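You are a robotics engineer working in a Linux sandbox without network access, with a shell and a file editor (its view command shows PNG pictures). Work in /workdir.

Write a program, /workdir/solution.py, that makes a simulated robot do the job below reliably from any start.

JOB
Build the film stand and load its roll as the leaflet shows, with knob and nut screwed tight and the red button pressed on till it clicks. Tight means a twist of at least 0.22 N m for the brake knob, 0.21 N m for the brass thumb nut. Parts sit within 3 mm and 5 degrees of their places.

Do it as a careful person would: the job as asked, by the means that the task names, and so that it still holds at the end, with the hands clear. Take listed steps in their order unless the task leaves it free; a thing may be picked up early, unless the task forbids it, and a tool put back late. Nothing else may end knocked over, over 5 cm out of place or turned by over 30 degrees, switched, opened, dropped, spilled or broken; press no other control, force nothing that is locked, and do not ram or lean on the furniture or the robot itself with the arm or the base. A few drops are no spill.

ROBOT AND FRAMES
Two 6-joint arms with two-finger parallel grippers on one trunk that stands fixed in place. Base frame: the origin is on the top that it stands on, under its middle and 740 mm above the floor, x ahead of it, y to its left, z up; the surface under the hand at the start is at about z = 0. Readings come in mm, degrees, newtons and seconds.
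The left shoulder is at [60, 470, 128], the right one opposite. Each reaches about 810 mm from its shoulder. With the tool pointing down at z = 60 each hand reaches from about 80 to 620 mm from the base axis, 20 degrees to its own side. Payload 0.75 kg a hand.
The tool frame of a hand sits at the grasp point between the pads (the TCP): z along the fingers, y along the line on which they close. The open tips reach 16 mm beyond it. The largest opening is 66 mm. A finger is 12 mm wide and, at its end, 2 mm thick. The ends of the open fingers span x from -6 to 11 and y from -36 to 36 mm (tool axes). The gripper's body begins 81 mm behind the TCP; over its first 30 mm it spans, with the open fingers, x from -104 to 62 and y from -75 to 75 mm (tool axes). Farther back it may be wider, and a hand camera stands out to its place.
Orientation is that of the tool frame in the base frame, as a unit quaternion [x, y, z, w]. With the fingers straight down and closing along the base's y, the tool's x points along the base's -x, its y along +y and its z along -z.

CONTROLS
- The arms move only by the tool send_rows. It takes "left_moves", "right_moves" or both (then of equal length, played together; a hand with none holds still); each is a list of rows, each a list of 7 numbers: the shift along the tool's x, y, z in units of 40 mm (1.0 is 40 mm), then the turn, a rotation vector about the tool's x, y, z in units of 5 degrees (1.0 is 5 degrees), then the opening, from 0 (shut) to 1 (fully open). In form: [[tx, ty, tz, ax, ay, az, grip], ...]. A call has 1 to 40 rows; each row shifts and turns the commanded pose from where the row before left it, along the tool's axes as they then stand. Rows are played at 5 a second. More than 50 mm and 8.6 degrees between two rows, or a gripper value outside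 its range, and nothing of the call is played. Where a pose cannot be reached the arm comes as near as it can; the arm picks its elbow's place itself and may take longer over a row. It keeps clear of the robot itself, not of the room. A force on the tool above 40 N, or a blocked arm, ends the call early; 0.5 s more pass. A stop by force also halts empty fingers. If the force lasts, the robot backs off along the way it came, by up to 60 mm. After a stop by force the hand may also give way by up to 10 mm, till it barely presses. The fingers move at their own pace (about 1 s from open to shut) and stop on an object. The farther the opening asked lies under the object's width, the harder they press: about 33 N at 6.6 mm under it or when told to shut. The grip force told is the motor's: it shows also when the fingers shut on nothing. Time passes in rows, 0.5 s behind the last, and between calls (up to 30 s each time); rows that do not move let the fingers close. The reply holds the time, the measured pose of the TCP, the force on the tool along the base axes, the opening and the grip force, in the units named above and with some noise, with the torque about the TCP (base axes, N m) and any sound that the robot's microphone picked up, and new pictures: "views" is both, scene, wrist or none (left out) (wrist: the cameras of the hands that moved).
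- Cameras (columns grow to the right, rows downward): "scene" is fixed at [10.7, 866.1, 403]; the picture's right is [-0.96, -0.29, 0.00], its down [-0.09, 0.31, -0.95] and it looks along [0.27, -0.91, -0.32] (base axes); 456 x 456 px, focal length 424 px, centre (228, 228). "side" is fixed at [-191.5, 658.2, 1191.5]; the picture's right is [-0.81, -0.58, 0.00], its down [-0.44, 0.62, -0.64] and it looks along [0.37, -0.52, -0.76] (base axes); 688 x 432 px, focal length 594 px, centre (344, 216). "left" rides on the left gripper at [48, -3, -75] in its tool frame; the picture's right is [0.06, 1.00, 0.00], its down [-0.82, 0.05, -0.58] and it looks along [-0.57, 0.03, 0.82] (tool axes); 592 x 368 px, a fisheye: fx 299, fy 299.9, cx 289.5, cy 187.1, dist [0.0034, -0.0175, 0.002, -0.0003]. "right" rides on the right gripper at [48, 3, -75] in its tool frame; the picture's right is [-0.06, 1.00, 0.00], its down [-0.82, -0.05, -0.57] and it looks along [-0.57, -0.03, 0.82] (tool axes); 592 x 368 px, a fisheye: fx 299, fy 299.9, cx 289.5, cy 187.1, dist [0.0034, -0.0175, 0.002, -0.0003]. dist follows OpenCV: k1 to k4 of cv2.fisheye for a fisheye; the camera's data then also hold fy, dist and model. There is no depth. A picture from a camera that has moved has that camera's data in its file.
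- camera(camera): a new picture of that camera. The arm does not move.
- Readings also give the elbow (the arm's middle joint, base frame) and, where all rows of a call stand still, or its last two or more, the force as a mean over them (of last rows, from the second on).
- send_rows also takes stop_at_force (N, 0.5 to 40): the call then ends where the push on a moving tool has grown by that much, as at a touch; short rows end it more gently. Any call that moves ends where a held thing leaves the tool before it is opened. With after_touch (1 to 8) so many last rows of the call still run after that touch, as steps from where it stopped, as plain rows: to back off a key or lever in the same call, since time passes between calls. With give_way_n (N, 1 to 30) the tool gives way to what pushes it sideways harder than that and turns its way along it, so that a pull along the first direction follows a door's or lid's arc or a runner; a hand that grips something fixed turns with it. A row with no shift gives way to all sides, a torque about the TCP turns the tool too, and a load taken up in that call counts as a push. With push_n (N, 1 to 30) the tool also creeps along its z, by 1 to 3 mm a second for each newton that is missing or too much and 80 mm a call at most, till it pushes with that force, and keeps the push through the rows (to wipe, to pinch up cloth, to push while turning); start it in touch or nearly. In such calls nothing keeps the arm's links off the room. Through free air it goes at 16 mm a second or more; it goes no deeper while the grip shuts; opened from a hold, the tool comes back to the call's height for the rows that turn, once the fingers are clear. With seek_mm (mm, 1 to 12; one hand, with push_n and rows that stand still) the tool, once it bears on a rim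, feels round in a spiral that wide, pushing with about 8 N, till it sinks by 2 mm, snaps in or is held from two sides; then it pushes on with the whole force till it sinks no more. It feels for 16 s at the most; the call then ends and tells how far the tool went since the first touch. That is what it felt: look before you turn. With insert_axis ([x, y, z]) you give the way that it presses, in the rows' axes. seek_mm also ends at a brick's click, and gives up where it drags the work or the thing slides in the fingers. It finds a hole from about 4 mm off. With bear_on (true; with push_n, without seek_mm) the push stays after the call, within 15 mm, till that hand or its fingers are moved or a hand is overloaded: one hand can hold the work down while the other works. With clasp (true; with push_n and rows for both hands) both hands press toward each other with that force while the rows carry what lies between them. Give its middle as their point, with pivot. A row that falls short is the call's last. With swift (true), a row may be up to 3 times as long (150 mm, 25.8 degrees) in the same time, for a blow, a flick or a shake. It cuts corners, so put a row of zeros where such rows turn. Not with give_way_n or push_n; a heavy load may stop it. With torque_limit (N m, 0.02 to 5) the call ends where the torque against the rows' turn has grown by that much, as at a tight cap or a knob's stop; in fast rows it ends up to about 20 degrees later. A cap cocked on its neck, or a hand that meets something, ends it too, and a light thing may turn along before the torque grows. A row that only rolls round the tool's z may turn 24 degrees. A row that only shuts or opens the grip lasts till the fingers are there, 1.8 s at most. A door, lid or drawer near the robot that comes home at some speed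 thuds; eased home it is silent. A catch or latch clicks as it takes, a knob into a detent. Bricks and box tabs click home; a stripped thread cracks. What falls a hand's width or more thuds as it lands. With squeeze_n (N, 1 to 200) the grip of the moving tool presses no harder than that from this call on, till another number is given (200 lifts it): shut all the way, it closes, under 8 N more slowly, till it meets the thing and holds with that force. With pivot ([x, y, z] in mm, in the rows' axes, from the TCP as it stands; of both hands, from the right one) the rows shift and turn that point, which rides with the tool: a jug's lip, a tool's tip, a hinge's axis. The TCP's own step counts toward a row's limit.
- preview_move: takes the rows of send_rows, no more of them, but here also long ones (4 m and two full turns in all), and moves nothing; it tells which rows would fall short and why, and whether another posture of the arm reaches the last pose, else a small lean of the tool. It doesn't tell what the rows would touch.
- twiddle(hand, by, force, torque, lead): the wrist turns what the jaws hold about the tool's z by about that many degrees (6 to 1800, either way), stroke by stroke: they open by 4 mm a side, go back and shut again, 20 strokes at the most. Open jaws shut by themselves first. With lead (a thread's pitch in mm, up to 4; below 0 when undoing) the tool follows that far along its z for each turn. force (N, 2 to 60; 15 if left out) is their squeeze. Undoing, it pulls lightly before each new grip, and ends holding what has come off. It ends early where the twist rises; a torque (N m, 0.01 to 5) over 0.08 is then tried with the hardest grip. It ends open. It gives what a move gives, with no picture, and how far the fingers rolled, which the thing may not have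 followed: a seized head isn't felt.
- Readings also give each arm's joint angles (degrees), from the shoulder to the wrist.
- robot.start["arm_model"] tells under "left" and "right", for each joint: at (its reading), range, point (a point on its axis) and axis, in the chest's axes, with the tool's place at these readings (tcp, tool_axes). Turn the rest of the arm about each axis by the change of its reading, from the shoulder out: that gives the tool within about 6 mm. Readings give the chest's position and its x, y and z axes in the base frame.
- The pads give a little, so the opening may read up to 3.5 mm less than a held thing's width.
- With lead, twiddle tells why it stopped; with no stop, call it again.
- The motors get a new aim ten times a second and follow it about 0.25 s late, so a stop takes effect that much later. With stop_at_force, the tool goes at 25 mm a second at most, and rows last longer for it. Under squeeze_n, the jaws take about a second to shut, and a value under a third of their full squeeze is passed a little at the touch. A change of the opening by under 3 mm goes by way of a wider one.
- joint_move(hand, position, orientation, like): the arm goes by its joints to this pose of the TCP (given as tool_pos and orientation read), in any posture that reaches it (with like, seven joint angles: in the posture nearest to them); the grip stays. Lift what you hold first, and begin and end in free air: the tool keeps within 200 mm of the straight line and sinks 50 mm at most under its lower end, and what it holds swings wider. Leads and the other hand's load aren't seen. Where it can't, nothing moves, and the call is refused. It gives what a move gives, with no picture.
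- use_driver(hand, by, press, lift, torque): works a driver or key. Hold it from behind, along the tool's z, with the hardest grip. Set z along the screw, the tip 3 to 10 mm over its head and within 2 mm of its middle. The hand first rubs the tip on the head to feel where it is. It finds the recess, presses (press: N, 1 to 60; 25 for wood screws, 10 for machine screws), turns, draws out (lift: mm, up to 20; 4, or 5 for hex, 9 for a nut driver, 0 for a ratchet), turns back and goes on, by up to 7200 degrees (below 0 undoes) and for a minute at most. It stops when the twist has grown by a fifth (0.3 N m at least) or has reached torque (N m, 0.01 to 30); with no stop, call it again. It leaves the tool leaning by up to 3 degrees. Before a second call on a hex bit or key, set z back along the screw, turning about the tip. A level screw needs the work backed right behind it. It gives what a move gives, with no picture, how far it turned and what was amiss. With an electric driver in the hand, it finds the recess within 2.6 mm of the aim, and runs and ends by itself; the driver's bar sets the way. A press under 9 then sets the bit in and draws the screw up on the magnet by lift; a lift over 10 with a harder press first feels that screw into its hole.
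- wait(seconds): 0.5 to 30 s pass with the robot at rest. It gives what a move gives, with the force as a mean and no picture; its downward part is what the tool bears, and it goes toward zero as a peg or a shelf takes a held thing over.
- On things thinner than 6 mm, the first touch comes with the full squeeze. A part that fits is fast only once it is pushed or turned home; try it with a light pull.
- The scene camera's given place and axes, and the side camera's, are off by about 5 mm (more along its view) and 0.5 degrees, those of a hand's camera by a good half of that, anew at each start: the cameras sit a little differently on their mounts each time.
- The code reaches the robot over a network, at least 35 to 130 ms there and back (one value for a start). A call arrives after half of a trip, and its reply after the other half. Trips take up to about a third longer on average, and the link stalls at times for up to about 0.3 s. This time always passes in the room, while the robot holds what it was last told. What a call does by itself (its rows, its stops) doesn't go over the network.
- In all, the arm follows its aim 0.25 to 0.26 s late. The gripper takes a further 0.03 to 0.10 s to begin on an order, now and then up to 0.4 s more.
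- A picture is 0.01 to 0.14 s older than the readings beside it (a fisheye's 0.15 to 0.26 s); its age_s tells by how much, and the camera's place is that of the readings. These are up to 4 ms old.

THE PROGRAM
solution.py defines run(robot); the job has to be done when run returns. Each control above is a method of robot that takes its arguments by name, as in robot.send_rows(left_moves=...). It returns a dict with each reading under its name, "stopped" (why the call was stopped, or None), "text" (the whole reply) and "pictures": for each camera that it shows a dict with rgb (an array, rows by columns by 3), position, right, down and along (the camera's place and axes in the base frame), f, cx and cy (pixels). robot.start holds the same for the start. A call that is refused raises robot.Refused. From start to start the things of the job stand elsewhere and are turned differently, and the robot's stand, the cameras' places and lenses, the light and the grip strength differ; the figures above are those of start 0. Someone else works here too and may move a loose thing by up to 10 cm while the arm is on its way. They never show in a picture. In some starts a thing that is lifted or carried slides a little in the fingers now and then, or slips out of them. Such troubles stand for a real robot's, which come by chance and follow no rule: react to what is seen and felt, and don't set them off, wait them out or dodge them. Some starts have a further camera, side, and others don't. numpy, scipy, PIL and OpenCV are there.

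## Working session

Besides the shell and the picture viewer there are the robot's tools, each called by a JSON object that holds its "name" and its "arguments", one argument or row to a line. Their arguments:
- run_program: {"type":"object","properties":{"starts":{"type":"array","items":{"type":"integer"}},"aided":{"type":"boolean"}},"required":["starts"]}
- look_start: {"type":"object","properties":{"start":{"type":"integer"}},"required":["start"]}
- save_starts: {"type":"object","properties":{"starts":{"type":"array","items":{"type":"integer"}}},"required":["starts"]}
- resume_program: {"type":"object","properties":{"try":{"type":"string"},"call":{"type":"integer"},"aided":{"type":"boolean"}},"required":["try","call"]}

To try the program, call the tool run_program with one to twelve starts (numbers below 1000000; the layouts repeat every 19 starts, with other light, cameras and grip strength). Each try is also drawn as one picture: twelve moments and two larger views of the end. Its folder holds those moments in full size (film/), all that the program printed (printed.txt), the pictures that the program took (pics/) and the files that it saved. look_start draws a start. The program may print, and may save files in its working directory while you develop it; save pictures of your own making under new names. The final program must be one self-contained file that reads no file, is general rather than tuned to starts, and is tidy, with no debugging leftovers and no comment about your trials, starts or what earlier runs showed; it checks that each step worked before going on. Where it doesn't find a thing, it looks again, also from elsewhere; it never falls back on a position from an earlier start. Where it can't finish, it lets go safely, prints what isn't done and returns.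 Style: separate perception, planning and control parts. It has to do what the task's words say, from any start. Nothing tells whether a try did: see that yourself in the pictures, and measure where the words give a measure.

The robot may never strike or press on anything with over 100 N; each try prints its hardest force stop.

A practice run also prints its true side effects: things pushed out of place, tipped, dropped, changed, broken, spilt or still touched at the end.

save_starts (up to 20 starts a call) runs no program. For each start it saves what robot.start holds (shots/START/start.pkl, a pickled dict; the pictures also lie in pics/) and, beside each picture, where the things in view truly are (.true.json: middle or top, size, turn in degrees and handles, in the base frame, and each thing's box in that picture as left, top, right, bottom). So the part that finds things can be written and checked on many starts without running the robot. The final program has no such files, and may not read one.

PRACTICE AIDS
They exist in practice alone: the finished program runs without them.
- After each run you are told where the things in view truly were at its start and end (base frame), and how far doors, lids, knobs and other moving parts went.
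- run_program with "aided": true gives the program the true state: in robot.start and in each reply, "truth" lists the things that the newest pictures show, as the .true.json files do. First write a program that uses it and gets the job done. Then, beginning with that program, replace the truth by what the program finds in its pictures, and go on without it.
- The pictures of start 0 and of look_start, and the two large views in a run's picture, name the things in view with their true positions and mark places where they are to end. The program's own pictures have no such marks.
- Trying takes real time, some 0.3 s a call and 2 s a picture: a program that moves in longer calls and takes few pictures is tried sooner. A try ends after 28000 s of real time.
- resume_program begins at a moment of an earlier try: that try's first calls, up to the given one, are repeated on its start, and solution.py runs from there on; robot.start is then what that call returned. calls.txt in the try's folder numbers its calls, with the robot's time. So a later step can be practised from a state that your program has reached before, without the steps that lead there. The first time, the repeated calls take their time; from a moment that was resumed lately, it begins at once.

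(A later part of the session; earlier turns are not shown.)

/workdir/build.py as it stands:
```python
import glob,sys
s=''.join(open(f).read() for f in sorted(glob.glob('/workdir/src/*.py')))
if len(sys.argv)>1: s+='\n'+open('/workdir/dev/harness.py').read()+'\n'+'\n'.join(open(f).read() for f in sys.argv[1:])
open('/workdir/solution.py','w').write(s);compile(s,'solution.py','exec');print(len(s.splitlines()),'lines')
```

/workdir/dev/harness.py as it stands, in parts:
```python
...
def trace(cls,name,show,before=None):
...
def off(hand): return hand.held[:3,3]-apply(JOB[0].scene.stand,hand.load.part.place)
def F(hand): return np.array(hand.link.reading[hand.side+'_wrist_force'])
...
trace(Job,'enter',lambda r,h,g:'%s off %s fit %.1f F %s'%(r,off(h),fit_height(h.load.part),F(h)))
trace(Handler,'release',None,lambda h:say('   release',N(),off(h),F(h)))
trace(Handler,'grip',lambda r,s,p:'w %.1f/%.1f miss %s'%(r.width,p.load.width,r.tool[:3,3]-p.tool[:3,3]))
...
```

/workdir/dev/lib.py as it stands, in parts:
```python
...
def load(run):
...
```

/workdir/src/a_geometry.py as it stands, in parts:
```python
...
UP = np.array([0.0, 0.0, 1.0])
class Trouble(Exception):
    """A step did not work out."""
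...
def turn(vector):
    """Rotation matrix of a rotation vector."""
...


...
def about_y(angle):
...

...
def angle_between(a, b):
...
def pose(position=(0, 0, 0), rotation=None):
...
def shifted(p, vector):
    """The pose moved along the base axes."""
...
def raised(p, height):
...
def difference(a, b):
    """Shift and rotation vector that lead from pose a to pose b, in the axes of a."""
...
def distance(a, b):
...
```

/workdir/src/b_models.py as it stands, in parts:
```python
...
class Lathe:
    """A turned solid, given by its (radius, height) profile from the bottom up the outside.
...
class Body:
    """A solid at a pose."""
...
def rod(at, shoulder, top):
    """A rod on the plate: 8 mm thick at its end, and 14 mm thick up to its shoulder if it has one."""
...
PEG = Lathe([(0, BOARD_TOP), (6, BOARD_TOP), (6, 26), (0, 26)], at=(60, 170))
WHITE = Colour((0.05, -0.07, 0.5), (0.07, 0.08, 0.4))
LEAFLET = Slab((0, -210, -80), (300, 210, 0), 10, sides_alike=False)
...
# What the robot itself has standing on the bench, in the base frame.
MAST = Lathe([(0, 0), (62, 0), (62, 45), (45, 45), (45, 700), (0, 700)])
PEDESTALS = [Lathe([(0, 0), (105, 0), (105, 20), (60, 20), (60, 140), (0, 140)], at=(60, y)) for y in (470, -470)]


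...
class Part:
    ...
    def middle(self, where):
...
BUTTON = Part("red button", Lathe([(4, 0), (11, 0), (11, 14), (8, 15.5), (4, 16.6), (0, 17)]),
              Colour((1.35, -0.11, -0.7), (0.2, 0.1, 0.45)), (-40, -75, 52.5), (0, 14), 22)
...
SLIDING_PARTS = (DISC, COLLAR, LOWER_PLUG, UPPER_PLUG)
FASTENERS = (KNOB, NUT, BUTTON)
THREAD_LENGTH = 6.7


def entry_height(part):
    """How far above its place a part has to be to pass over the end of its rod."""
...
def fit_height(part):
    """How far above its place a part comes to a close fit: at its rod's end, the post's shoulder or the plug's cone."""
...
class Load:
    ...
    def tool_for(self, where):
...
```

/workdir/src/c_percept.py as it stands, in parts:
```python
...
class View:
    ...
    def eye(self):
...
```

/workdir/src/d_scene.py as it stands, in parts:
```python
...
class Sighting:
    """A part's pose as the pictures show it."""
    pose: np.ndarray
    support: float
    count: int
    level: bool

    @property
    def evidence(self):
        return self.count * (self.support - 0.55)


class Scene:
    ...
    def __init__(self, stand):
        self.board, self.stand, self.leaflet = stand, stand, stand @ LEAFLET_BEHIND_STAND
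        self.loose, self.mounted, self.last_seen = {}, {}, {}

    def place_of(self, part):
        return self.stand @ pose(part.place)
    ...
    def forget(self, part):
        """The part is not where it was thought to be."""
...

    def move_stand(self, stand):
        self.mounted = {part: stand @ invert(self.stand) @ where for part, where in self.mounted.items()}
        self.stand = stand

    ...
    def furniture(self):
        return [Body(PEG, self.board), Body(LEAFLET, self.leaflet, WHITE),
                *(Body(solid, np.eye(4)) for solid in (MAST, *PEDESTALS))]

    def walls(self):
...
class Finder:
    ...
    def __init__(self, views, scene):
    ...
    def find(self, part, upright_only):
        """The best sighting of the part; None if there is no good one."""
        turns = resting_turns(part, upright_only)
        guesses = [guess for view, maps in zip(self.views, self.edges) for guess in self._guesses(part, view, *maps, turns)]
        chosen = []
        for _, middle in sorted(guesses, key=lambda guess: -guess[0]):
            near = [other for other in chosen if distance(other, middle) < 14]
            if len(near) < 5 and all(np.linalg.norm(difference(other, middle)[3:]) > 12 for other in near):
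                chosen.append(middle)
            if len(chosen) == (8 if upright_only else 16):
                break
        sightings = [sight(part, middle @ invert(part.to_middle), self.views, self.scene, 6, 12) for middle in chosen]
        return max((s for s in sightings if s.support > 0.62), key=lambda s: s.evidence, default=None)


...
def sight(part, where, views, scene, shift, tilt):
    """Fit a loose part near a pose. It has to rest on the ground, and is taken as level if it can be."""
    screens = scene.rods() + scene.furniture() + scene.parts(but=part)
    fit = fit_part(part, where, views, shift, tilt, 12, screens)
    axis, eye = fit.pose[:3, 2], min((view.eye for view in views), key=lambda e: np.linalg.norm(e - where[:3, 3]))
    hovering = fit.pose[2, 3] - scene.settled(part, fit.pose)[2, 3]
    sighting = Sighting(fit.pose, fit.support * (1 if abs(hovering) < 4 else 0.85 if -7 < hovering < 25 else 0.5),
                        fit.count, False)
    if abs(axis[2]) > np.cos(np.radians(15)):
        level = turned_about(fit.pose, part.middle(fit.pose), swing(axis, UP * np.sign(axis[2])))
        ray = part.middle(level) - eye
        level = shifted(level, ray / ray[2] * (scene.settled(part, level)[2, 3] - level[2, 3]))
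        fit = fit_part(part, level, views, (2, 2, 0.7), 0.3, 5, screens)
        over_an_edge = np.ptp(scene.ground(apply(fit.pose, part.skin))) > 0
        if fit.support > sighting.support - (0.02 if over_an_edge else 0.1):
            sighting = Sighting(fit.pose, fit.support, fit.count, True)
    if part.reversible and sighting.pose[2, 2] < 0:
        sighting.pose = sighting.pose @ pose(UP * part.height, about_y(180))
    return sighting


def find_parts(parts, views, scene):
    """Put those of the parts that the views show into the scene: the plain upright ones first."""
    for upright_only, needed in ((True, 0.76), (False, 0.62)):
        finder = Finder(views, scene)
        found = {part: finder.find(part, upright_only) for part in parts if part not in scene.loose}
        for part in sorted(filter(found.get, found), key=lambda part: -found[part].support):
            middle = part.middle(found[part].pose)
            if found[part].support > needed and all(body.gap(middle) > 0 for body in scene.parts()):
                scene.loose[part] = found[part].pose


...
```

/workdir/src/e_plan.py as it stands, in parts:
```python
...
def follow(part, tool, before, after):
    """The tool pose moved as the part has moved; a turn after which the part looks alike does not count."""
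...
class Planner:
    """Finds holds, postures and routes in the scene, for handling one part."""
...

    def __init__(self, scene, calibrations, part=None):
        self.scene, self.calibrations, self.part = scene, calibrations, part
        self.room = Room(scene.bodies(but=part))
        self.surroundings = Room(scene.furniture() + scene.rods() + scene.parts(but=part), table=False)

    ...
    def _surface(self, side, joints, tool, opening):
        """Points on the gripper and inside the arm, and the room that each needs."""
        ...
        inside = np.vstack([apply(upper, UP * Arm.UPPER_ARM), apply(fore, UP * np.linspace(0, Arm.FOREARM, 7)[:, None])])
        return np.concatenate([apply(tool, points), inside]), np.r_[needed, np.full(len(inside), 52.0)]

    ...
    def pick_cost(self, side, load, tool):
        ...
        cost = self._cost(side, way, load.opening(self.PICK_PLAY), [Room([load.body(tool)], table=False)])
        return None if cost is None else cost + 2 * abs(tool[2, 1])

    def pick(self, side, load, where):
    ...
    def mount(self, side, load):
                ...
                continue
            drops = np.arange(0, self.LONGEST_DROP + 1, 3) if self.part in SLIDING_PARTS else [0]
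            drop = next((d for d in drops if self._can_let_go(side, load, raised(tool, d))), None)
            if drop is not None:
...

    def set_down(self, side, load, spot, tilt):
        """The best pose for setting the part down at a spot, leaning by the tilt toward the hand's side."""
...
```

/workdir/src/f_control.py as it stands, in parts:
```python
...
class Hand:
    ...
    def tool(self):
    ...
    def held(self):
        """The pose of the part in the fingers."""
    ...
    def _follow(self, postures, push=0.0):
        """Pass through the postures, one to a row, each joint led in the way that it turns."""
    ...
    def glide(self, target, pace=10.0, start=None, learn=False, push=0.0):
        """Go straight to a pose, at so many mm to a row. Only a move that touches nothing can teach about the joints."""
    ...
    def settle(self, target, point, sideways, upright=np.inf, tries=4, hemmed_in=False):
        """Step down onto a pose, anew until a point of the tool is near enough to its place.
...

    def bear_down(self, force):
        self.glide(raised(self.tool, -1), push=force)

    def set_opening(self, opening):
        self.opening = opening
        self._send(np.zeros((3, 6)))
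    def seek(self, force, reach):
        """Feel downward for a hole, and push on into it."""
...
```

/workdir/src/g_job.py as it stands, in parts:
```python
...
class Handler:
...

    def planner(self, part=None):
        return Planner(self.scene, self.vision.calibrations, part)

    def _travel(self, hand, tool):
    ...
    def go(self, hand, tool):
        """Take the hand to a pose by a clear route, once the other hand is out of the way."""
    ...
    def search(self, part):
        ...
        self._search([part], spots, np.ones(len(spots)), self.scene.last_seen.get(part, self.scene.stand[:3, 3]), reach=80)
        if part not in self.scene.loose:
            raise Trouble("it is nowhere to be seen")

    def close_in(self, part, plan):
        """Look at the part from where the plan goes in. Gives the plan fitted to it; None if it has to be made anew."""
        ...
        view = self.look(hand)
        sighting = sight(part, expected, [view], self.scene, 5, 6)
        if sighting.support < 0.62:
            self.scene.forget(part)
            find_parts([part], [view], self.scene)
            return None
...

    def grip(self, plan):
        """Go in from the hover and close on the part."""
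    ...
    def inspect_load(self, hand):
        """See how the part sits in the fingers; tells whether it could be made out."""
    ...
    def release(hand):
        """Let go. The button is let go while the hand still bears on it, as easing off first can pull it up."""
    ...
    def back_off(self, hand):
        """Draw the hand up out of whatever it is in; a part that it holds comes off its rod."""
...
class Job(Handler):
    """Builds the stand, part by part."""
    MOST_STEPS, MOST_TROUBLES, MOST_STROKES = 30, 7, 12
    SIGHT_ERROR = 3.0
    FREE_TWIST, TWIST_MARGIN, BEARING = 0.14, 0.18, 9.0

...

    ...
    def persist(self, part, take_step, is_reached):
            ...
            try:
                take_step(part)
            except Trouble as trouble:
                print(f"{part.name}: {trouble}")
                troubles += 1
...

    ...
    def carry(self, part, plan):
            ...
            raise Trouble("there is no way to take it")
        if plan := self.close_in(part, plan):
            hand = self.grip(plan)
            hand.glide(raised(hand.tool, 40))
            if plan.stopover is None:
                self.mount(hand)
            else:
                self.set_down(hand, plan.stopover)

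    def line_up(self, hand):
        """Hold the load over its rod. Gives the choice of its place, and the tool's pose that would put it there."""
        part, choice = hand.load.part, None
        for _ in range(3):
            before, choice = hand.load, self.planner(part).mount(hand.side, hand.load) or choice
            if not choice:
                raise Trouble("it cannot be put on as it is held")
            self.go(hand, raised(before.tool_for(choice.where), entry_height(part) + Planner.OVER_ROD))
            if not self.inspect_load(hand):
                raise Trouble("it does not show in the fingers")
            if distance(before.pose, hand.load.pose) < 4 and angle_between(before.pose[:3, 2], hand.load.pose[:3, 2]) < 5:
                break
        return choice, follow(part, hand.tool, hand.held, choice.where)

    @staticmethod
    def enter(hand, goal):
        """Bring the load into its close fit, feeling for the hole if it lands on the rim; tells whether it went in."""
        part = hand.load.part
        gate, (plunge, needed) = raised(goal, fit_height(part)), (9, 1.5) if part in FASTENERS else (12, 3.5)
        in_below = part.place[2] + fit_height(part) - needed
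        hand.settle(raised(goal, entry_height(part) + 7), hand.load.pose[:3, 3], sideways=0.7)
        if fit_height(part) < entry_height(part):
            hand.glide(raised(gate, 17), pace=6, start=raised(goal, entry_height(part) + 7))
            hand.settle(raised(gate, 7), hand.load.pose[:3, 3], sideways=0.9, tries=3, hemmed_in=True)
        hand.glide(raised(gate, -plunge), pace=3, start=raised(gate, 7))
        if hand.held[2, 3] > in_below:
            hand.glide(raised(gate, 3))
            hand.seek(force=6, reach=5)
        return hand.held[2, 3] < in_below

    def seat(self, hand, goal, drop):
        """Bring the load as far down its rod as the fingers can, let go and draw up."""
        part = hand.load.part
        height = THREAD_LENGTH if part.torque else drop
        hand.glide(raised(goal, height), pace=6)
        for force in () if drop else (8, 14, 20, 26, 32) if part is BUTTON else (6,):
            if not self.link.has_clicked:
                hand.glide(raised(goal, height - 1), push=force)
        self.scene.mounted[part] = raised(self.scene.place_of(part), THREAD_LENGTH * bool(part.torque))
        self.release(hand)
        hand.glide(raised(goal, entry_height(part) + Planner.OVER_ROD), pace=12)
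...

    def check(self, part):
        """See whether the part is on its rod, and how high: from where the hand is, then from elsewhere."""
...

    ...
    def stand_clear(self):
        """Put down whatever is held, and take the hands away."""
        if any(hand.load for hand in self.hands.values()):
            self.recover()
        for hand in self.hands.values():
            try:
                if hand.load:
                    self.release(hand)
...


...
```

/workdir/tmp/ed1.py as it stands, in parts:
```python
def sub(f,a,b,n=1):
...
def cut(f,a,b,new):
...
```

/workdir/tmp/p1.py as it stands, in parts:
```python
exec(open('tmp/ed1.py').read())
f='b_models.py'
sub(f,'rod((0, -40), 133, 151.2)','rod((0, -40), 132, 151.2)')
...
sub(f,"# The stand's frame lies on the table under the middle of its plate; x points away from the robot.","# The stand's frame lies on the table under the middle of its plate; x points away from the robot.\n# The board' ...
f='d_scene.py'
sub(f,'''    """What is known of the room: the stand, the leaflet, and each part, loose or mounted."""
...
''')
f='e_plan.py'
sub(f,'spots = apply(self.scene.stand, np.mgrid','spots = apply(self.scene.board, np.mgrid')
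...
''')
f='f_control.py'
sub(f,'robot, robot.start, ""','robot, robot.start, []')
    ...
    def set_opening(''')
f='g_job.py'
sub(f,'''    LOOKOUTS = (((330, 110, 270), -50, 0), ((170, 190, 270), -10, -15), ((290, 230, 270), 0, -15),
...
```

```bash
cd /workdir && cp -r src bak/src_3 && cat > tmp/ed21.py <<'E'
exec(open('tmp/ed1.py').read())
sub('b_models.py','''MAST = Lathe([(0, 0), (62, 0), (62, 45), (45, 45), (45, 700), (0, 700)])
PEDESTALS = [Lathe([(0, 0), (105, 0), (105, 20), (60, 20), (60, 140), (0, 140)], at=(60, y)) for y in (470, -470)]
''','''MAST = [Body(Lathe([(0, 0), (56, 0), (56, 48), (46, 48), (46, 110), (0, 110)]), pose()),
        Body(Lathe([(0, 0), (24, 0), (24, 600), (0, 600)]), pose((-12, 0, 107), about_y(-19)))]
PEDESTALS = [Body(Lathe([(0, 0), (105, 0), (105, 20), (60, 20), (60, 140), (0, 140)]), pose((60, y, 0))) for y in (470, -470)]
''')
sub('d_scene.py','''        return [Body(PEG, self.board), Body(LEAFLET, self.leaflet, WHITE),
                *(Body(solid, np.eye(4)) for solid in (MAST, *PEDESTALS))]
''','''        return [Body(PEG, self.board), Body(LEAFLET, self.leaflet, WHITE), *MAST, *PEDESTALS]
''')
sub('d_scene.py','''        self.loose, self.mounted, self.last_seen = {}, {}, {}
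''','''        self.loose, self.mounted, self.last_seen = {}, {}, {}
        self.absences, self.failed_picks = [], []
''')
sub('d_scene.py','''    def move_stand(self, stand):
''','''    def is_ruled_out(self, part, where):
        """Whether close looks have twice failed to show the part there."""
        return sum(absent is part and np.linalg.norm(spot - part.middle(where)) < 12 for absent, spot in self.absences) >= 2

    def move_stand(self, stand):
''')
sub('d_scene.py','''        return max((s for s in sightings if s.support > 0.62), key=lambda s: s.evidence, default=None)
''','''        credible = (s for s in sightings if s.support > Sighting.CREDIBLE and not self.scene.is_ruled_out(part, s.pose))
        return max(credible, key=lambda s: s.evidence, default=None)
''')
sub('d_scene.py','''    """A part's pose as the pictures show it."""
    pose: np.ndarray
    support: float
    count: int
    level: bool
''','''    """A part's pose as the pictures show it."""
    CREDIBLE, PLAIN = 0.62, 0.76
    pose: np.ndarray
    support: float
    count: int
''')
sub('d_scene.py','''    sighting = Sighting(fit.pose, fit.support * (1 if abs(hovering) < 4 else 0.85 if -7 < hovering < 25 else 0.5),
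                        fit.count, False)
''','''    sighting = Sighting(fit.pose, fit.support * (1 if abs(hovering) < 4 else 0.85 if -7 < hovering < 25 else 0.5), fit.count)
''')
sub('d_scene.py','Sighting(fit.pose, fit.support, fit.count, True)','Sighting(fit.pose, fit.support, fit.count)')
sub('d_scene.py','((True, 0.76), (False, 0.62))','((True, Sighting.PLAIN), (False, Sighting.CREDIBLE))')
sub('d_scene.py','''def find_parts(parts, views, scene):
''','''def sight_again(part, view, scene):
    """A loose part as a close view shows it, near where it was seen before."""
    where = scene.loose[part]
    sightings = [sight(part, where, [view], scene, 5, 6)]
    if sightings[0].support < Sighting.PLAIN:
        sightings += [sight(part, shifted(where, (x, y, 0)), [view], scene, 2, 2) for x, y in itertools.product((-4, 0, 4), repeat=2)]
    return max(sightings, key=lambda sighting: sighting.support)


def find_parts(parts, views, scene):
''')
# planning
sub('e_plan.py','''    def __init__(self, scene, calibrations, part=None):
        self.scene, self.calibrations, self.part = scene, calibrations, part
''','''    def __init__(self, scene, calibrations, part=None, leeway=0.0):
        """The leeway is taken off the room that the hand keeps."""
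        self.scene, self.calibrations, self.part, self.leeway = scene, calibrations, part, leeway
''')
sub('e_plan.py','np.r_[needed, np.full(len(inside), 52.0)]','np.r_[needed, np.full(len(inside), 52.0)] - self.leeway')
sub('e_plan.py','''        return None if cost is None else cost + 2 * abs(tool[2, 1])
''','''        failures = sum(np.linalg.norm(difference(failed, tool)) < 28 for failed in self.scene.failed_picks)
        return None if cost is None else cost + 2 * abs(tool[2, 1]) + 0.7 * failures ** 2
''')
sub('e_plan.py','''            drops = np.arange(0, self.LONGEST_DROP + 1, 3) if self.part in SLIDING_PARTS else [0]
''','''            drops = np.arange(0, self.LONGEST_DROP + 1, 3) if self.part in SLIDING_PARTS else [rest_height(self.part)]
''')
sub('b_models.py','''THREAD_LENGTH = 6.7

''','''

def rest_height(part):
    """How far above its place a part comes to rest when it is set on its rod: a screwed one on its thread's first turn."""
    return 6.7 if part.torque else 0.0

''')
# control
sub('f_control.py','''    def bear_down(self, force):
        self.glide(raised(self.tool, -1), push=force)
''','''    def bear_down(self, force):
        """Push straight down on what the hand touches, with so many newtons less what the joints' friction takes."""
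        self.lead, self.bias = np.zeros(6), np.zeros(6)
        self._follow([self.joints], force)
''')
# job
sub('g_job.py','''    def planner(self, part=None):
        return Planner(self.scene, self.vision.calibrations, part)
''','''    def planner(self, part=None, leeway=0.0):
        return Planner(self.scene, self.vision.calibrations, part, leeway)
''')
sub('g_job.py','''        if part not in self.scene.loose:
            raise Trouble("it is nowhere to be seen")
''','''        if part not in self.scene.loose:
            self.scene.absences.clear()
            raise Trouble("it is nowhere to be seen")
''')
sub('g_job.py','''        sighting = sight(part, expected, [view], self.scene, 5, 6)
        if sighting.support < 0.62:
            self.scene.forget(part)
''','''        sighting = sight_again(part, view, self.scene)
        if sighting.support < Sighting.CREDIBLE:
            self.scene.absences.append((part, part.middle(expected)))
            self.scene.failed_picks.append(plan.tool)
            self.scene.forget(part)
''')
sub('g_job.py','MOST_STEPS, MOST_TROUBLES, MOST_STROKES = 30, 7, 12','MOST_STEPS, MOST_TROUBLES, MOST_STROKES = 40, 10, 12')
sub('g_job.py','0.14, 0.18, 9.0','0.14, 0.18, 12.0')
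sub('g_job.py','''            try:
                take_step(part)
''','''            try:
                if any(hand.load for hand in self.hands.values()):
                    raise Trouble("a hand is not free")
                take_step(part)
''')
sub('g_job.py','''        if plan := self.close_in(part, plan):
            hand = self.grip(plan)
            hand.glide(raised(hand.tool, 40))
            if plan.stopover is None:
                self.mount(hand)
            else:
                self.set_down(hand, plan.stopover)
''','''        try:
            if fitted := self.close_in(part, plan):
                hand = self.grip(fitted)
                hand.glide(raised(hand.tool, 40))
                if plan.stopover is None:
                    self.mount(hand)
                else:
                    self.set_down(hand, plan.stopover)
        except Trouble:
            self.scene.failed_picks.append(plan.tool)
            raise
''')
cut('g_job.py','    def line_up(self, hand):','    def check(self, part):','''    def line_up(self, hand):
        """Hold the load over its rod. Gives the choice of its place, and the tool's pose that would put it there."""
        part = hand.load.part
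        for _ in range(3):
            before = hand.load
            choice = self.planner(part).mount(hand.side, before) or self.planner(part, leeway=2.5).mount(hand.side, before)
            if not choice:
                raise Trouble("it cannot be put on as it is held")
            self.go(hand, raised(before.tool_for(choice.where), entry_height(part) + Planner.OVER_ROD))
            if not self.inspect_load(hand):
                raise Trouble("it does not show in the fingers")
            if distance(before.pose, hand.load.pose) < 4 and angle_between(before.pose[:3, 2], hand.load.pose[:3, 2]) < 5:
                break
        return choice, follow(part, hand.tool, hand.held, choice.where)

    @staticmethod
    def enter(hand, goal):
        """Bring the load into its close fit, feeling for the hole if it lands on the rim; tells whether it went in."""
        part = hand.load.part
        over, gate = raised(goal, entry_height(part) + 7), raised(goal, fit_height(part))
        in_below = part.place[2] + fit_height(part) - 3.5
        hand.settle(over, hand.load.pose[:3, 3], sideways=0.7)
        if fit_height(part) < entry_height(part):
            hand.glide(raised(gate, 17), pace=6, start=over)
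            hand.settle(raised(gate, 7), hand.load.pose[:3, 3], sideways=0.9, tries=3, hemmed_in=True)
        hand.glide(raised(gate, -12), pace=3, start=raised(gate, 7))
        if hand.held[2, 3] > in_below:
            hand.glide(raised(gate, 3))
            hand.seek(force=6, reach=5)
        return hand.held[2, 3] < in_below

    def set_on(self, hand, goal, tolerance):
        """Set a fastener on the end of its rod; tells whether it is seen to have gone over that end, and to sit squarely."""
        part = hand.load.part
        over = raised(goal, entry_height(part) + 7)
        hand.settle(over, hand.load.pose[:3, 3], sideways=0.6, upright=3, tries=6)
        hand.glide(raised(goal, max(rest_height(part) - 4, 0)), pace=3, start=over)
        hand.bear_down(8)
        self.inspect_load(hand)
        x, y, z = (hand.held - self.scene.place_of(part))[:3, 3]
        on_rim = max(z - entry_height(part), -4) + 0.7 * np.hypot(x, y) > tolerance
        return not on_rim and angle_between(hand.held[:3, 2], UP) < 7

    def seat(self, hand, goal, drop):
        """Bring the load as far down its rod as the fingers can, let go and draw up. The button is pressed till it clicks."""
        part = hand.load.part
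        if part is BUTTON:
            for force in range(14, 45, 6):
                if not self.link.has_clicked:
                    hand.bear_down(force)
        elif not part.torque:
            hand.glide(raised(goal, drop), pace=6)
            if not drop:
                hand.glide(raised(goal, -1), push=6)
        self.scene.mounted[part] = raised(self.scene.place_of(part), rest_height(part))
        self.release(hand)
        hand.glide(raised(goal, entry_height(part) + Planner.OVER_ROD), pace=12)

    def mount(self, hand):
        self.link.sounds.clear()
        for attempt in range(4):
            choice, goal = self.line_up(hand)
            if self.set_on(hand, goal, 0.2 + 0.5 * attempt) if hand.load.part in FASTENERS else self.enter(hand, goal):
                return self.seat(hand, goal, choice.drop)
            self.back_off(hand)
        raise Trouble("it does not go onto its rod")

''')
E
python3 tmp/ed21.py && grep -n THREAD_LENGTH src/*.py; cat >> dev/harness.py <<'E'
E
python3 - <<'E'
s=open('/workdir/dev/harness.py').read()
s=s.replace("trace(Handler,'release'","trace(Job,'set_on',lambda r,s,h,g,t:'%s off %s tilt %.1f F %s'%(r,off(h),angle_between(h.held[:3,2],UP),F(h)))\ntrace(Hand,'bear_down',lambda r,s,f:None if f==12 else '%d z %.1f F %s'%(f,s.tool[2,3],F(s)))\ntrace(Handler,'release'")
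open('/workdir/dev/harness.py','w').write(s)
E
python3 build.py dev/none.py; cat tmp/t21.py
```

```text
2295 lines
exec(open('dev/lib.py').read());exec(open('dev/layouts.py').read())
cal={h:Calibration(Arm(h,st)) for h in HANDS}
def desc(pl,plan):
    l=plan.load;b=np.degrees(np.arctan2(l.pose[0,2],-l.pose[2,2]));o='%s c%.1f b%d h%.0f'%(plan.side[0],plan.cost,round(b),apply(invert(l.pose),[4.5,0,8])[2])
    if plan.stopover is not None: return o+' STOP(%d,%d,t%d)'%(*plan.stopover[:2,3],angle_between(plan.stopover[:3,2],UP))
    m=pl.mount(plan.side,l);return o+' d%d'%m.drop
for s in map(int,sys.argv[1:]):
    sc=layout(s);out=[];t0=time.time()
    for p in PARTS:
        t=time.time();o=p.name.split()[-1][:5]+':'
        for k in range(3):
            pl=Planner(sc,cal,p);plan=pl.direct(sc.loose[p]) or pl.by_stopover(sc.loose[p])
            if not plan: o+=' NONE';break
            o+=' '+desc(pl,plan)
            if plan.stopover is None: break
            sc.loose[p]=plan.stopover
        out.append(o+(' %.0fs'%(time.time()-t) if time.time()-t>3 else ''));del sc.loose[p];sc.mounted[p]=sc.place_of(p)
    print(s,sc.stand[:2,3],' | '.join(out),'%.0fs'%(time.time()-t0),flush=True)
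```

```bash
cd /workdir && sed -i 's/0.2 + 0.5 \* attempt/0.5 * attempt/' src/g_job.py && python3 build.py dev/none.py && timeout 300 python3 tmp/t21.py 1 13 5
```

```text
2295 lines
1 [303.   0.] disc: NONE 22s | colla: r c2.1 b0 h12 d33 4s | plug: l c2.1 b0 h18 d18 | roll: r c2.2 b-12 h43 d0 4s | plug: l c1.7 b0 h21 d3 | rolle: l c2.2 b-24 h60 d0 4s | bar: r c2.2 b0 h10 d0 | knob: l c1.8 b12 h14 d6 | nut: r c1.0 b0 h10 d6 | butto: l c2.5 b-24 h11 d0 4s 42s
13 [403.   0.] disc: l c3.9 b-24 h12 d24 7s | colla: r c2.8 b-12 h12 d27 6s | plug: l c2.9 b-12 h20 d12 | roll: r c3.2 b48 h43 d0 7s | plug: r c3.5 b36 h15 d12 10s | rolle: l c4.6 b-60 h49 d0 3s | bar: l c3.0 b-24 h12 d0 | knob: l c4.9 b-60 h12 d6 | nut: r c1.5 b-12 h11 d6 | butto: r c3.0 b-24 h11 d0 5s 43s
5 [353.   0.] disc: l c3.5 b0 h10 d33 5s | colla: r c2.5 b0 h12 d33 5s | plug: l c2.6 b0 h18 d18 | roll: r c2.5 b-24 h62 d0 4s | plug: r c2.5 b-24 h24 d3 4s | rolle: l c2.5 b-24 h71 d0 4s | bar: l c2.3 b-12 h12 d0 | knob: l c2.0 b12 h14 d6 | nut: r c1.4 b0 h10 d6 | butto: r c2.1 b-12 h12 d0 29s
```

{"name": "run_program", "arguments": {
  "starts": [3,4,8,9,10,12,14,15],
  "aided": true
}}

```text
start 3: the program ran to its end; ended at 1071 s after 585 calls; force stops 0; side effects: none; picture: runs/021_start3/film.png
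truly, at the start (base frame, mm): brake disc middle [238.0, 55.0, 16.0], turned 147.0 degrees; lower core plug middle [496.0, 287.0, 20.0], turned 2.0 degrees; bundling film roll middle [263.0, -308.0, 52.0], turned -74.0 degrees; upper core plug middle [366.0, -172.0, 25.0], turned 99.0 degrees; collar middle [136.0, -102.0, 8.0], turned 2.0 degrees; guide roller middle [370.0, 210.0, 56.0], turned 121.0 degrees; bridge bar middle [144.0, -40.0, 12.0], turned 18.0 degrees; brake knob middle [219.0, 264.0, 23.0], turned -71.0 degrees; brass thumb nut middle [362.0, 137.0, 20.0], turned -173.0 degrees; film catch button middle [443.0, 55.0, 21.0], turned 36.0 degrees; film stand base middle [353.0, 0.0, 82.0], turned -90.0 degrees; film stand board middle [333.0, 0.0, 13.0], turned -90.0 degrees; film stand leaflet middle [593.0, 0.0, 133.0], turned -90.0 degrees
truly, at the end (base frame, mm): brake disc middle [352.0, 40.0, 30.0], turned 164.0 degrees; lower core plug middle [353.0, 40.0, 45.0], turned -44.0 degrees; bundling film roll middle [353.0, 40.0, 82.0], turned -89.0 degrees; upper core plug middle [353.0, 40.0, 119.0], turned 142.0 degrees; collar middle [353.0, -39.0, 34.0], turned 15.0 degrees; guide roller middle [353.0, -39.0, 86.0], turned 120.0 degrees; bridge bar middle [352.0, 1.0, 137.0], turned 90.0 degrees; brake knob middle [353.0, 41.0, 153.0], turned -176.0 degrees; brass thumb nut middle [353.0, -39.0, 150.0], turned -179.0 degrees; film catch button middle [313.0, -74.0, 61.0], turned -11.0 degrees; folded teal t-shirt middle [220.0, 770.0, 31.0], turned -89.0 degrees; folded teal t-shirt middle [223.0, 774.0, 10.0], turned -91.0 degrees
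bridge bar: there is no way to take it
The film stand is built and loaded.

start 4: the program ran to its end; ended at 1016 s after 552 calls; force stops 0; side effects: none; picture: runs/021_start4/film.png
truly, at the start (base frame, mm): brake disc middle [242.0, 119.0, 16.0], turned 18.0 degrees; lower core plug middle [541.0, 278.0, 21.0], turned 69.0 degrees; bundling film roll middle [519.0, -280.0, 52.0], turned -31.0 degrees; upper core plug middle [453.0, -164.0, 25.0], turned 82.0 degrees; collar middle [262.0, -277.0, 20.0], turned 142.0 degrees; guide roller middle [414.0, 130.0, 56.0], turned 124.0 degrees; bridge bar middle [417.0, 272.0, 17.0], turned -134.0 degrees; brake knob middle [358.0, 141.0, 23.0], turned -11.0 degrees; brass thumb nut middle [311.0, -241.0, 20.0], turned 171.0 degrees; film catch button middle [197.0, 34.0, 9.0], turned 91.0 degrees; film stand base middle [403.0, 0.0, 82.0], turned -90.0 degrees; film stand board middle [383.0, 0.0, 13.0], turned -90.0 degrees; film stand leaflet middle [643.0, 0.0, 133.0], turned -90.0 degrees
truly, at the end (base frame, mm): brake disc middle [403.0, 40.0, 30.0], turned 29.0 degrees; lower core plug middle [403.0, 40.0, 45.0], turned 53.0 degrees; bundling film roll middle [403.0, 40.0, 82.0], turned 27.0 degrees; upper core plug middle [403.0, 40.0, 119.0], turned 73.0 degrees; collar middle [403.0, -39.0, 34.0], turned 102.0 degrees; guide roller middle [403.0, -39.0, 86.0], turned 78.0 degrees; bridge bar middle [403.0, 0.0, 137.0], turned 91.0 degrees; brake knob middle [403.0, 40.0, 153.0], turned -179.0 degrees; brass thumb nut middle [403.0, -40.0, 150.0], turned 121.0 degrees; film catch button middle [363.0, -75.0, 61.0], turned 60.0 degrees; folded teal t-shirt middle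 [270.0, 770.0, 31.0], turned -89.0 degrees; folded teal t-shirt middle [273.0, 774.0, 10.0], turned -91.0 degrees
The film stand is built and loaded.

start 8: the program ran to its end; ended at 1032 s after 555 calls; force stops 0; side effects: none; picture: runs/021_start8/film.png
truly, at the start (base frame, mm): brake disc middle [155.0, -91.0, 4.0], turned 92.0 degrees; lower core plug middle [377.0, 369.0, 12.0], turned -96.0 degrees; bundling film roll middle [238.0, -175.0, 52.0], turned -71.0 degrees; upper core plug middle [285.0, -272.0, 25.0], turned 106.0 degrees; collar middle [141.0, -191.0, 8.0], turned 2.0 degrees; guide roller middle [377.0, 166.0, 56.0], turned -64.0 degrees; bridge bar middle [171.0, 157.0, 14.0], turned 117.0 degrees; brake knob middle [193.0, 293.0, 23.0], turned -34.0 degrees; brass thumb nut middle [172.0, 15.0, 10.0], turned 165.0 degrees; film catch button middle [442.0, -31.0, 21.0], turned -61.0 degrees; film stand base middle [353.0, 0.0, 82.0], turned -90.0 degrees; film stand board middle [333.0, 0.0, 13.0], turned -90.0 degrees; film stand leaflet middle [593.0, 0.0, 133.0], turned -90.0 degrees
truly, at the end (base frame, mm): brake disc middle [353.0, 40.0, 30.0], turned 65.0 degrees; lower core plug middle [353.0, 40.0, 45.0], turned -122.0 degrees; bundling film roll middle [353.0, 39.0, 82.0], turned -85.0 degrees; upper core plug middle [352.0, 40.0, 119.0], turned 76.0 degrees; collar middle [353.0, -39.0, 34.0], turned 34.0 degrees; guide roller middle [353.0, -39.0, 86.0], turned -64.0 degrees; bridge bar middle [352.0, 1.0, 137.0], turned 90.0 degrees; brake knob middle [353.0, 41.0, 153.0], turned 166.0 degrees; brass thumb nut middle [353.0, -39.0, 150.0], turned -116.0 degrees; film catch button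 middle [313.0, -74.0, 61.0], turned -106.0 degrees; folded teal t-shirt middle [220.0, 770.0, 31.0], turned -89.0 degrees; folded teal t-shirt middle [223.0, 774.0, 10.0], turned -91.0 degrees
The film stand is built and loaded.

start 9: the program ran to its end; ended at 1014 s after 405 calls; force stops 0; side effects: none; picture: runs/021_start9/film.png
truly, at the start (base frame, mm): brake disc middle [220.0, 46.0, 16.0], turned -71.0 degrees; lower core plug middle [247.0, 342.0, 20.0], turned -128.0 degrees; bundling film roll middle [448.0, -247.0, 52.0], turned -77.0 degrees; upper core plug middle [361.0, -319.0, 25.0], turned 22.0 degrees; collar middle [442.0, -36.0, 20.0], turned 154.0 degrees; guide roller middle [141.0, 83.0, 44.0], turned 99.0 degrees; bridge bar middle [186.0, -98.0, 17.0], turned -17.0 degrees; brake knob middle [223.0, 244.0, 23.0], turned 99.0 degrees; brass thumb nut middle [205.0, -321.0, 20.0], turned -109.0 degrees; film catch button middle [273.0, 158.0, 21.0], turned -17.0 degrees; folded teal t-shirt middle [220.0, 770.0, 31.0], turned -89.0 degrees; folded teal t-shirt middle [223.0, 774.0, 10.0], turned -91.0 degrees; film stand base middle [353.0, 0.0, 82.0], turned -90.0 degrees; film stand board middle [333.0, 0.0, 13.0], turned -90.0 degrees
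truly, at the end (base frame, mm): brake disc middle [353.0, 40.0, 30.0], turned -76.0 degrees; lower core plug middle [354.0, 40.0, 45.0], turned -87.0 degrees; bundling film roll middle [353.0, 41.0, 82.0], turned -31.0 degrees; upper core plug middle [353.0, 41.0, 119.0], turned 9.0 degrees; collar middle [353.0, -40.0, 34.0], turned -146.0 degrees; guide roller middle [142.0, 84.0, 44.0], turned 97.0 degrees; bridge bar middle [186.0, -98.0, 17.0], turned -17.0 degrees; brake knob middle [223.0, 244.0, 23.0], turned 99.0 degrees; brass thumb nut middle [205.0, -321.0, 20.0], turned -109.0 degrees; film catch button middle [273.0, 158.0, 21.0], turned -17.0 degrees; folded teal t-shirt middle [220.0, 770.0, 31.0], turned -89.0 degrees; folded teal t-shirt middle [223.0, 774.0, 10.0], turned -91.0 degrees
guide roller: the fingers did not close on it
Stopped: no way on was found with the guide roller. Not done: guide roller, bridge bar, brake knob, brass thumb nut, red button

start 10: the program ran to its end; ended at 526 s after 267 calls; force stops 1, the hardest at 56 N; side effects: none; picture: runs/021_start10/film.png
truly, at the start (base frame, mm): brake disc middle [226.0, -82.0, 16.0], turned -36.0 degrees; lower core plug middle [173.0, 94.0, 21.0], turned 50.0 degrees; bundling film roll middle [515.0, -295.0, 46.0], turned -103.0 degrees; upper core plug middle [160.0, -238.0, 13.0], turned -164.0 degrees; collar middle [308.0, -273.0, 20.0], turned -19.0 degrees; guide roller middle [458.0, -64.0, 56.0], turned -30.0 degrees; bridge bar middle [218.0, -342.0, 13.0], turned -170.0 degrees; brake knob middle [369.0, 351.0, 14.0], turned 121.0 degrees; brass thumb nut middle [320.0, -133.0, 20.0], turned 97.0 degrees; film catch button middle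 [356.0, 239.0, 21.0], turned -13.0 degrees; folded teal t-shirt middle [220.0, 770.0, 31.0], turned -89.0 degrees; film stand base middle [353.0, 0.0, 82.0], turned -90.0 degrees; folded teal t-shirt middle [223.0, 774.0, 10.0], turned -91.0 degrees; film stand board middle [333.0, 0.0, 13.0], turned -90.0 degrees
truly, at the end (base frame, mm): brake disc middle [353.0, 41.0, 30.0], turned -12.0 degrees; lower core plug middle [353.0, 41.0, 45.0], turned -180.0 degrees; bundling film roll middle [353.0, 41.0, 82.0], turned -41.0 degrees; upper core plug middle [353.0, 41.0, 119.0], turned 135.0 degrees; collar middle [354.0, -40.0, 34.0], turned -5.0 degrees; guide roller middle [353.0, -39.0, 86.0], turned -30.0 degrees; bridge bar middle [218.0, -342.0, 13.0], turned -171.0 degrees; brake knob middle [369.0, 351.0, 14.0], turned 121.0 degrees; brass thumb nut middle [320.0, -133.0, 20.0], turned 97.0 degrees; film catch button middle [356.0, 239.0, 21.0], turned -13.0 degrees; folded teal t-shirt middle [220.0, 770.0, 31.0], turned -89.0 degrees; folded teal t-shirt middle [223.0, 774.0, 10.0], turned -91.0 degrees
lower core plug: stopped in row 11 (left hand): the force on the tool passed its limit at 56 N (the readings are from after the stop); the commanded pose is now the measured one
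bridge bar: there is no way to take it
bridge bar: there is no way to take it
bridge bar: there is no way to take it
bridge bar: there is no way to take it
bridge bar: there is no way to take it
bridge bar: there is no way to take it
bridge bar: there is no way to take it
bridge bar: there is no way to take it
bridge bar: there is no way to take it
bridge bar: there is no way to take it
Stopped: no way on was found with the bridge bar. Not done: bridge bar, brake knob, brass thumb nut, red button

start 12: the program ran to its end; ended at 1052 s after 565 calls; force stops 0; side effects: none; picture: runs/021_start12/film.png
truly, at the start (base frame, mm): brake disc middle [522.0, 327.0, 16.0], turned 121.0 degrees; lower core plug middle [478.0, 241.0, 24.0], turned 127.0 degrees; bundling film roll middle [489.0, -194.0, 52.0], turned 111.0 degrees; upper core plug middle [275.0, -149.0, 25.0], turned -20.0 degrees; collar middle [289.0, -326.0, 20.0], turned 97.0 degrees; guide roller middle [168.0, 27.0, 14.0], turned 88.0 degrees; bridge bar middle [137.0, -49.0, 5.0], turned 9.0 degrees; brake knob middle [351.0, 309.0, 23.0], turned 152.0 degrees; brass thumb nut middle [386.0, -329.0, 20.0], turned 65.0 degrees; film catch button middle [269.0, 296.0, 21.0], turned -62.0 degrees; film stand base middle [403.0, 0.0, 82.0], turned -90.0 degrees; film stand board middle [383.0, 0.0, 13.0], turned -90.0 degrees; film stand leaflet middle [647.0, 0.0, 133.0], turned -90.0 degrees
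truly, at the end (base frame, mm): brake disc middle [402.0, 40.0, 30.0], turned 15.0 degrees; lower core plug middle [403.0, 40.0, 45.0], turned 114.0 degrees; bundling film roll middle [403.0, 40.0, 82.0], turned 125.0 degrees; upper core plug middle [403.0, 40.0, 119.0], turned 13.0 degrees; collar middle [403.0, -40.0, 34.0], turned 59.0 degrees; guide roller middle [403.0, -39.0, 86.0], turned 135.0 degrees; bridge bar middle [402.0, 0.0, 137.0], turned 90.0 degrees; brake knob middle [403.0, 40.0, 153.0], turned 33.0 degrees; brass thumb nut middle [403.0, -40.0, 150.0], turned 69.0 degrees; film catch button middle [362.0, -74.0, 61.0], turned 152.0 degrees
guide roller: it does not show in the fingers
The film stand is built and loaded.

start 14: the program ran to its end; ended at 1154 s after 607 calls; force stops 0; side effects: none; picture: runs/021_start14/film.png
truly, at the start (base frame, mm): brake disc middle [159.0, -8.0, 4.0], turned 79.0 degrees; lower core plug middle [161.0, 205.0, 18.0], turned 14.0 degrees; bundling film roll middle [320.0, -279.0, 52.0], turned 125.0 degrees; upper core plug middle [164.0, -121.0, 13.0], turned -63.0 degrees; collar middle [285.0, -349.0, 8.0], turned 90.0 degrees; guide roller middle [302.0, -155.0, 56.0], turned 74.0 degrees; bridge bar middle [157.0, 93.0, 13.0], turned -160.0 degrees; brake knob middle [207.0, 297.0, 23.0], turned 59.0 degrees; brass thumb nut middle [418.0, -146.0, 20.0], turned -45.0 degrees; film catch button middle [447.0, 197.0, 21.0], turned -118.0 degrees; film stand base middle [353.0, 0.0, 82.0], turned -90.0 degrees; film stand board middle [333.0, 0.0, 13.0], turned -90.0 degrees; film stand leaflet middle [597.0, 32.0, 133.0], turned -90.0 degrees
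truly, at the end (base frame, mm): brake disc middle [353.0, 40.0, 30.0], turned 36.0 degrees; lower core plug middle [353.0, 40.0, 45.0], turned 134.0 degrees; bundling film roll middle [353.0, 40.0, 82.0], turned -175.0 degrees; upper core plug middle [353.0, 41.0, 119.0], turned -47.0 degrees; collar middle [353.0, -40.0, 34.0], turned 60.0 degrees; guide roller middle [353.0, -39.0, 86.0], turned 119.0 degrees; bridge bar middle [353.0, 1.0, 137.0], turned -90.0 degrees; brake knob middle [353.0, 41.0, 153.0], turned -45.0 degrees; brass thumb nut middle [353.0, -39.0, 150.0], turned -125.0 degrees; film catch button middle [313.0, -74.0, 61.0], turned -134.0 degrees; folded teal t-shirt middle [220.0, 770.0, 31.0], turned -89.0 degrees; folded teal t-shirt middle [223.0, 774.0, 10.0], turned -91.0 degrees
brass thumb nut: it does not show on its rod
The film stand is built and loaded.

start 15: the program ran to its end; ended at 1512 s after 706 calls; force stops 0; side effects: none; picture: runs/021_start15/film.png
truly, at the start (base frame, mm): brake disc middle [425.0, 346.0, 11.0], turned 51.0 degrees; lower core plug middle [151.0, 121.0, 12.0], turned 142.0 degrees; bundling film roll middle [364.0, -358.0, 46.0], turned 121.0 degrees; upper core plug middle [222.0, -199.0, 25.0], turned 13.0 degrees; collar middle [187.0, -280.0, 20.0], turned -175.0 degrees; guide roller middle [429.0, 203.0, 56.0], turned -151.0 degrees; bridge bar middle [184.0, -91.0, 17.0], turned 36.0 degrees; brake knob middle [262.0, 243.0, 23.0], turned -38.0 degrees; brass thumb nut middle [448.0, -116.0, 20.0], turned 152.0 degrees; film catch button middle [186.0, -22.0, 21.0], turned -4.0 degrees; film stand base middle [353.0, 0.0, 82.0], turned -90.0 degrees; film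 stand board middle [333.0, 0.0, 13.0], turned -90.0 degrees; film stand leaflet middle [595.0, 12.0, 133.0], turned -90.0 degrees
truly, at the end (base frame, mm): brake disc middle [353.0, 41.0, 30.0], turned 2.0 degrees; lower core plug middle [353.0, 40.0, 45.0], turned 160.0 degrees; bundling film roll middle [353.0, 40.0, 82.0], turned -90.0 degrees; upper core plug middle [353.0, 40.0, 119.0], turned -32.0 degrees; collar middle [353.0, -40.0, 34.0], turned 163.0 degrees; guide roller middle [353.0, -39.0, 86.0], turned -151.0 degrees; bridge bar middle [352.0, 0.0, 137.0], turned 90.0 degrees; brake knob middle [353.0, 41.0, 153.0], turned -70.0 degrees; brass thumb nut middle [492.0, -66.0, 23.0], turned 0.0 degrees; film catch button middle [186.0, -22.0, 21.0], turned -4.0 degrees; folded teal t-shirt middle [220.0, 770.0, 31.0], turned -89.0 degrees; folded teal t-shirt middle [223.0, 774.0, 10.0], turned -91.0 degrees
brass thumb nut: it does not show on its rod
brass thumb nut: there is no way to take it
brass thumb nut: there is no way to take it
brass thumb nut: there is no way to take it
brass thumb nut: there is no way to take it
brass thumb nut: there is no way to take it
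brass thumb nut: there is no way to take it
brass thumb nut: there is no way to take it
brass thumb nut: there is no way to take it
brass thumb nut: there is no way to take it
Stopped: no way on was found with the brass thumb nut. Not done: brass thumb nut, red button
```

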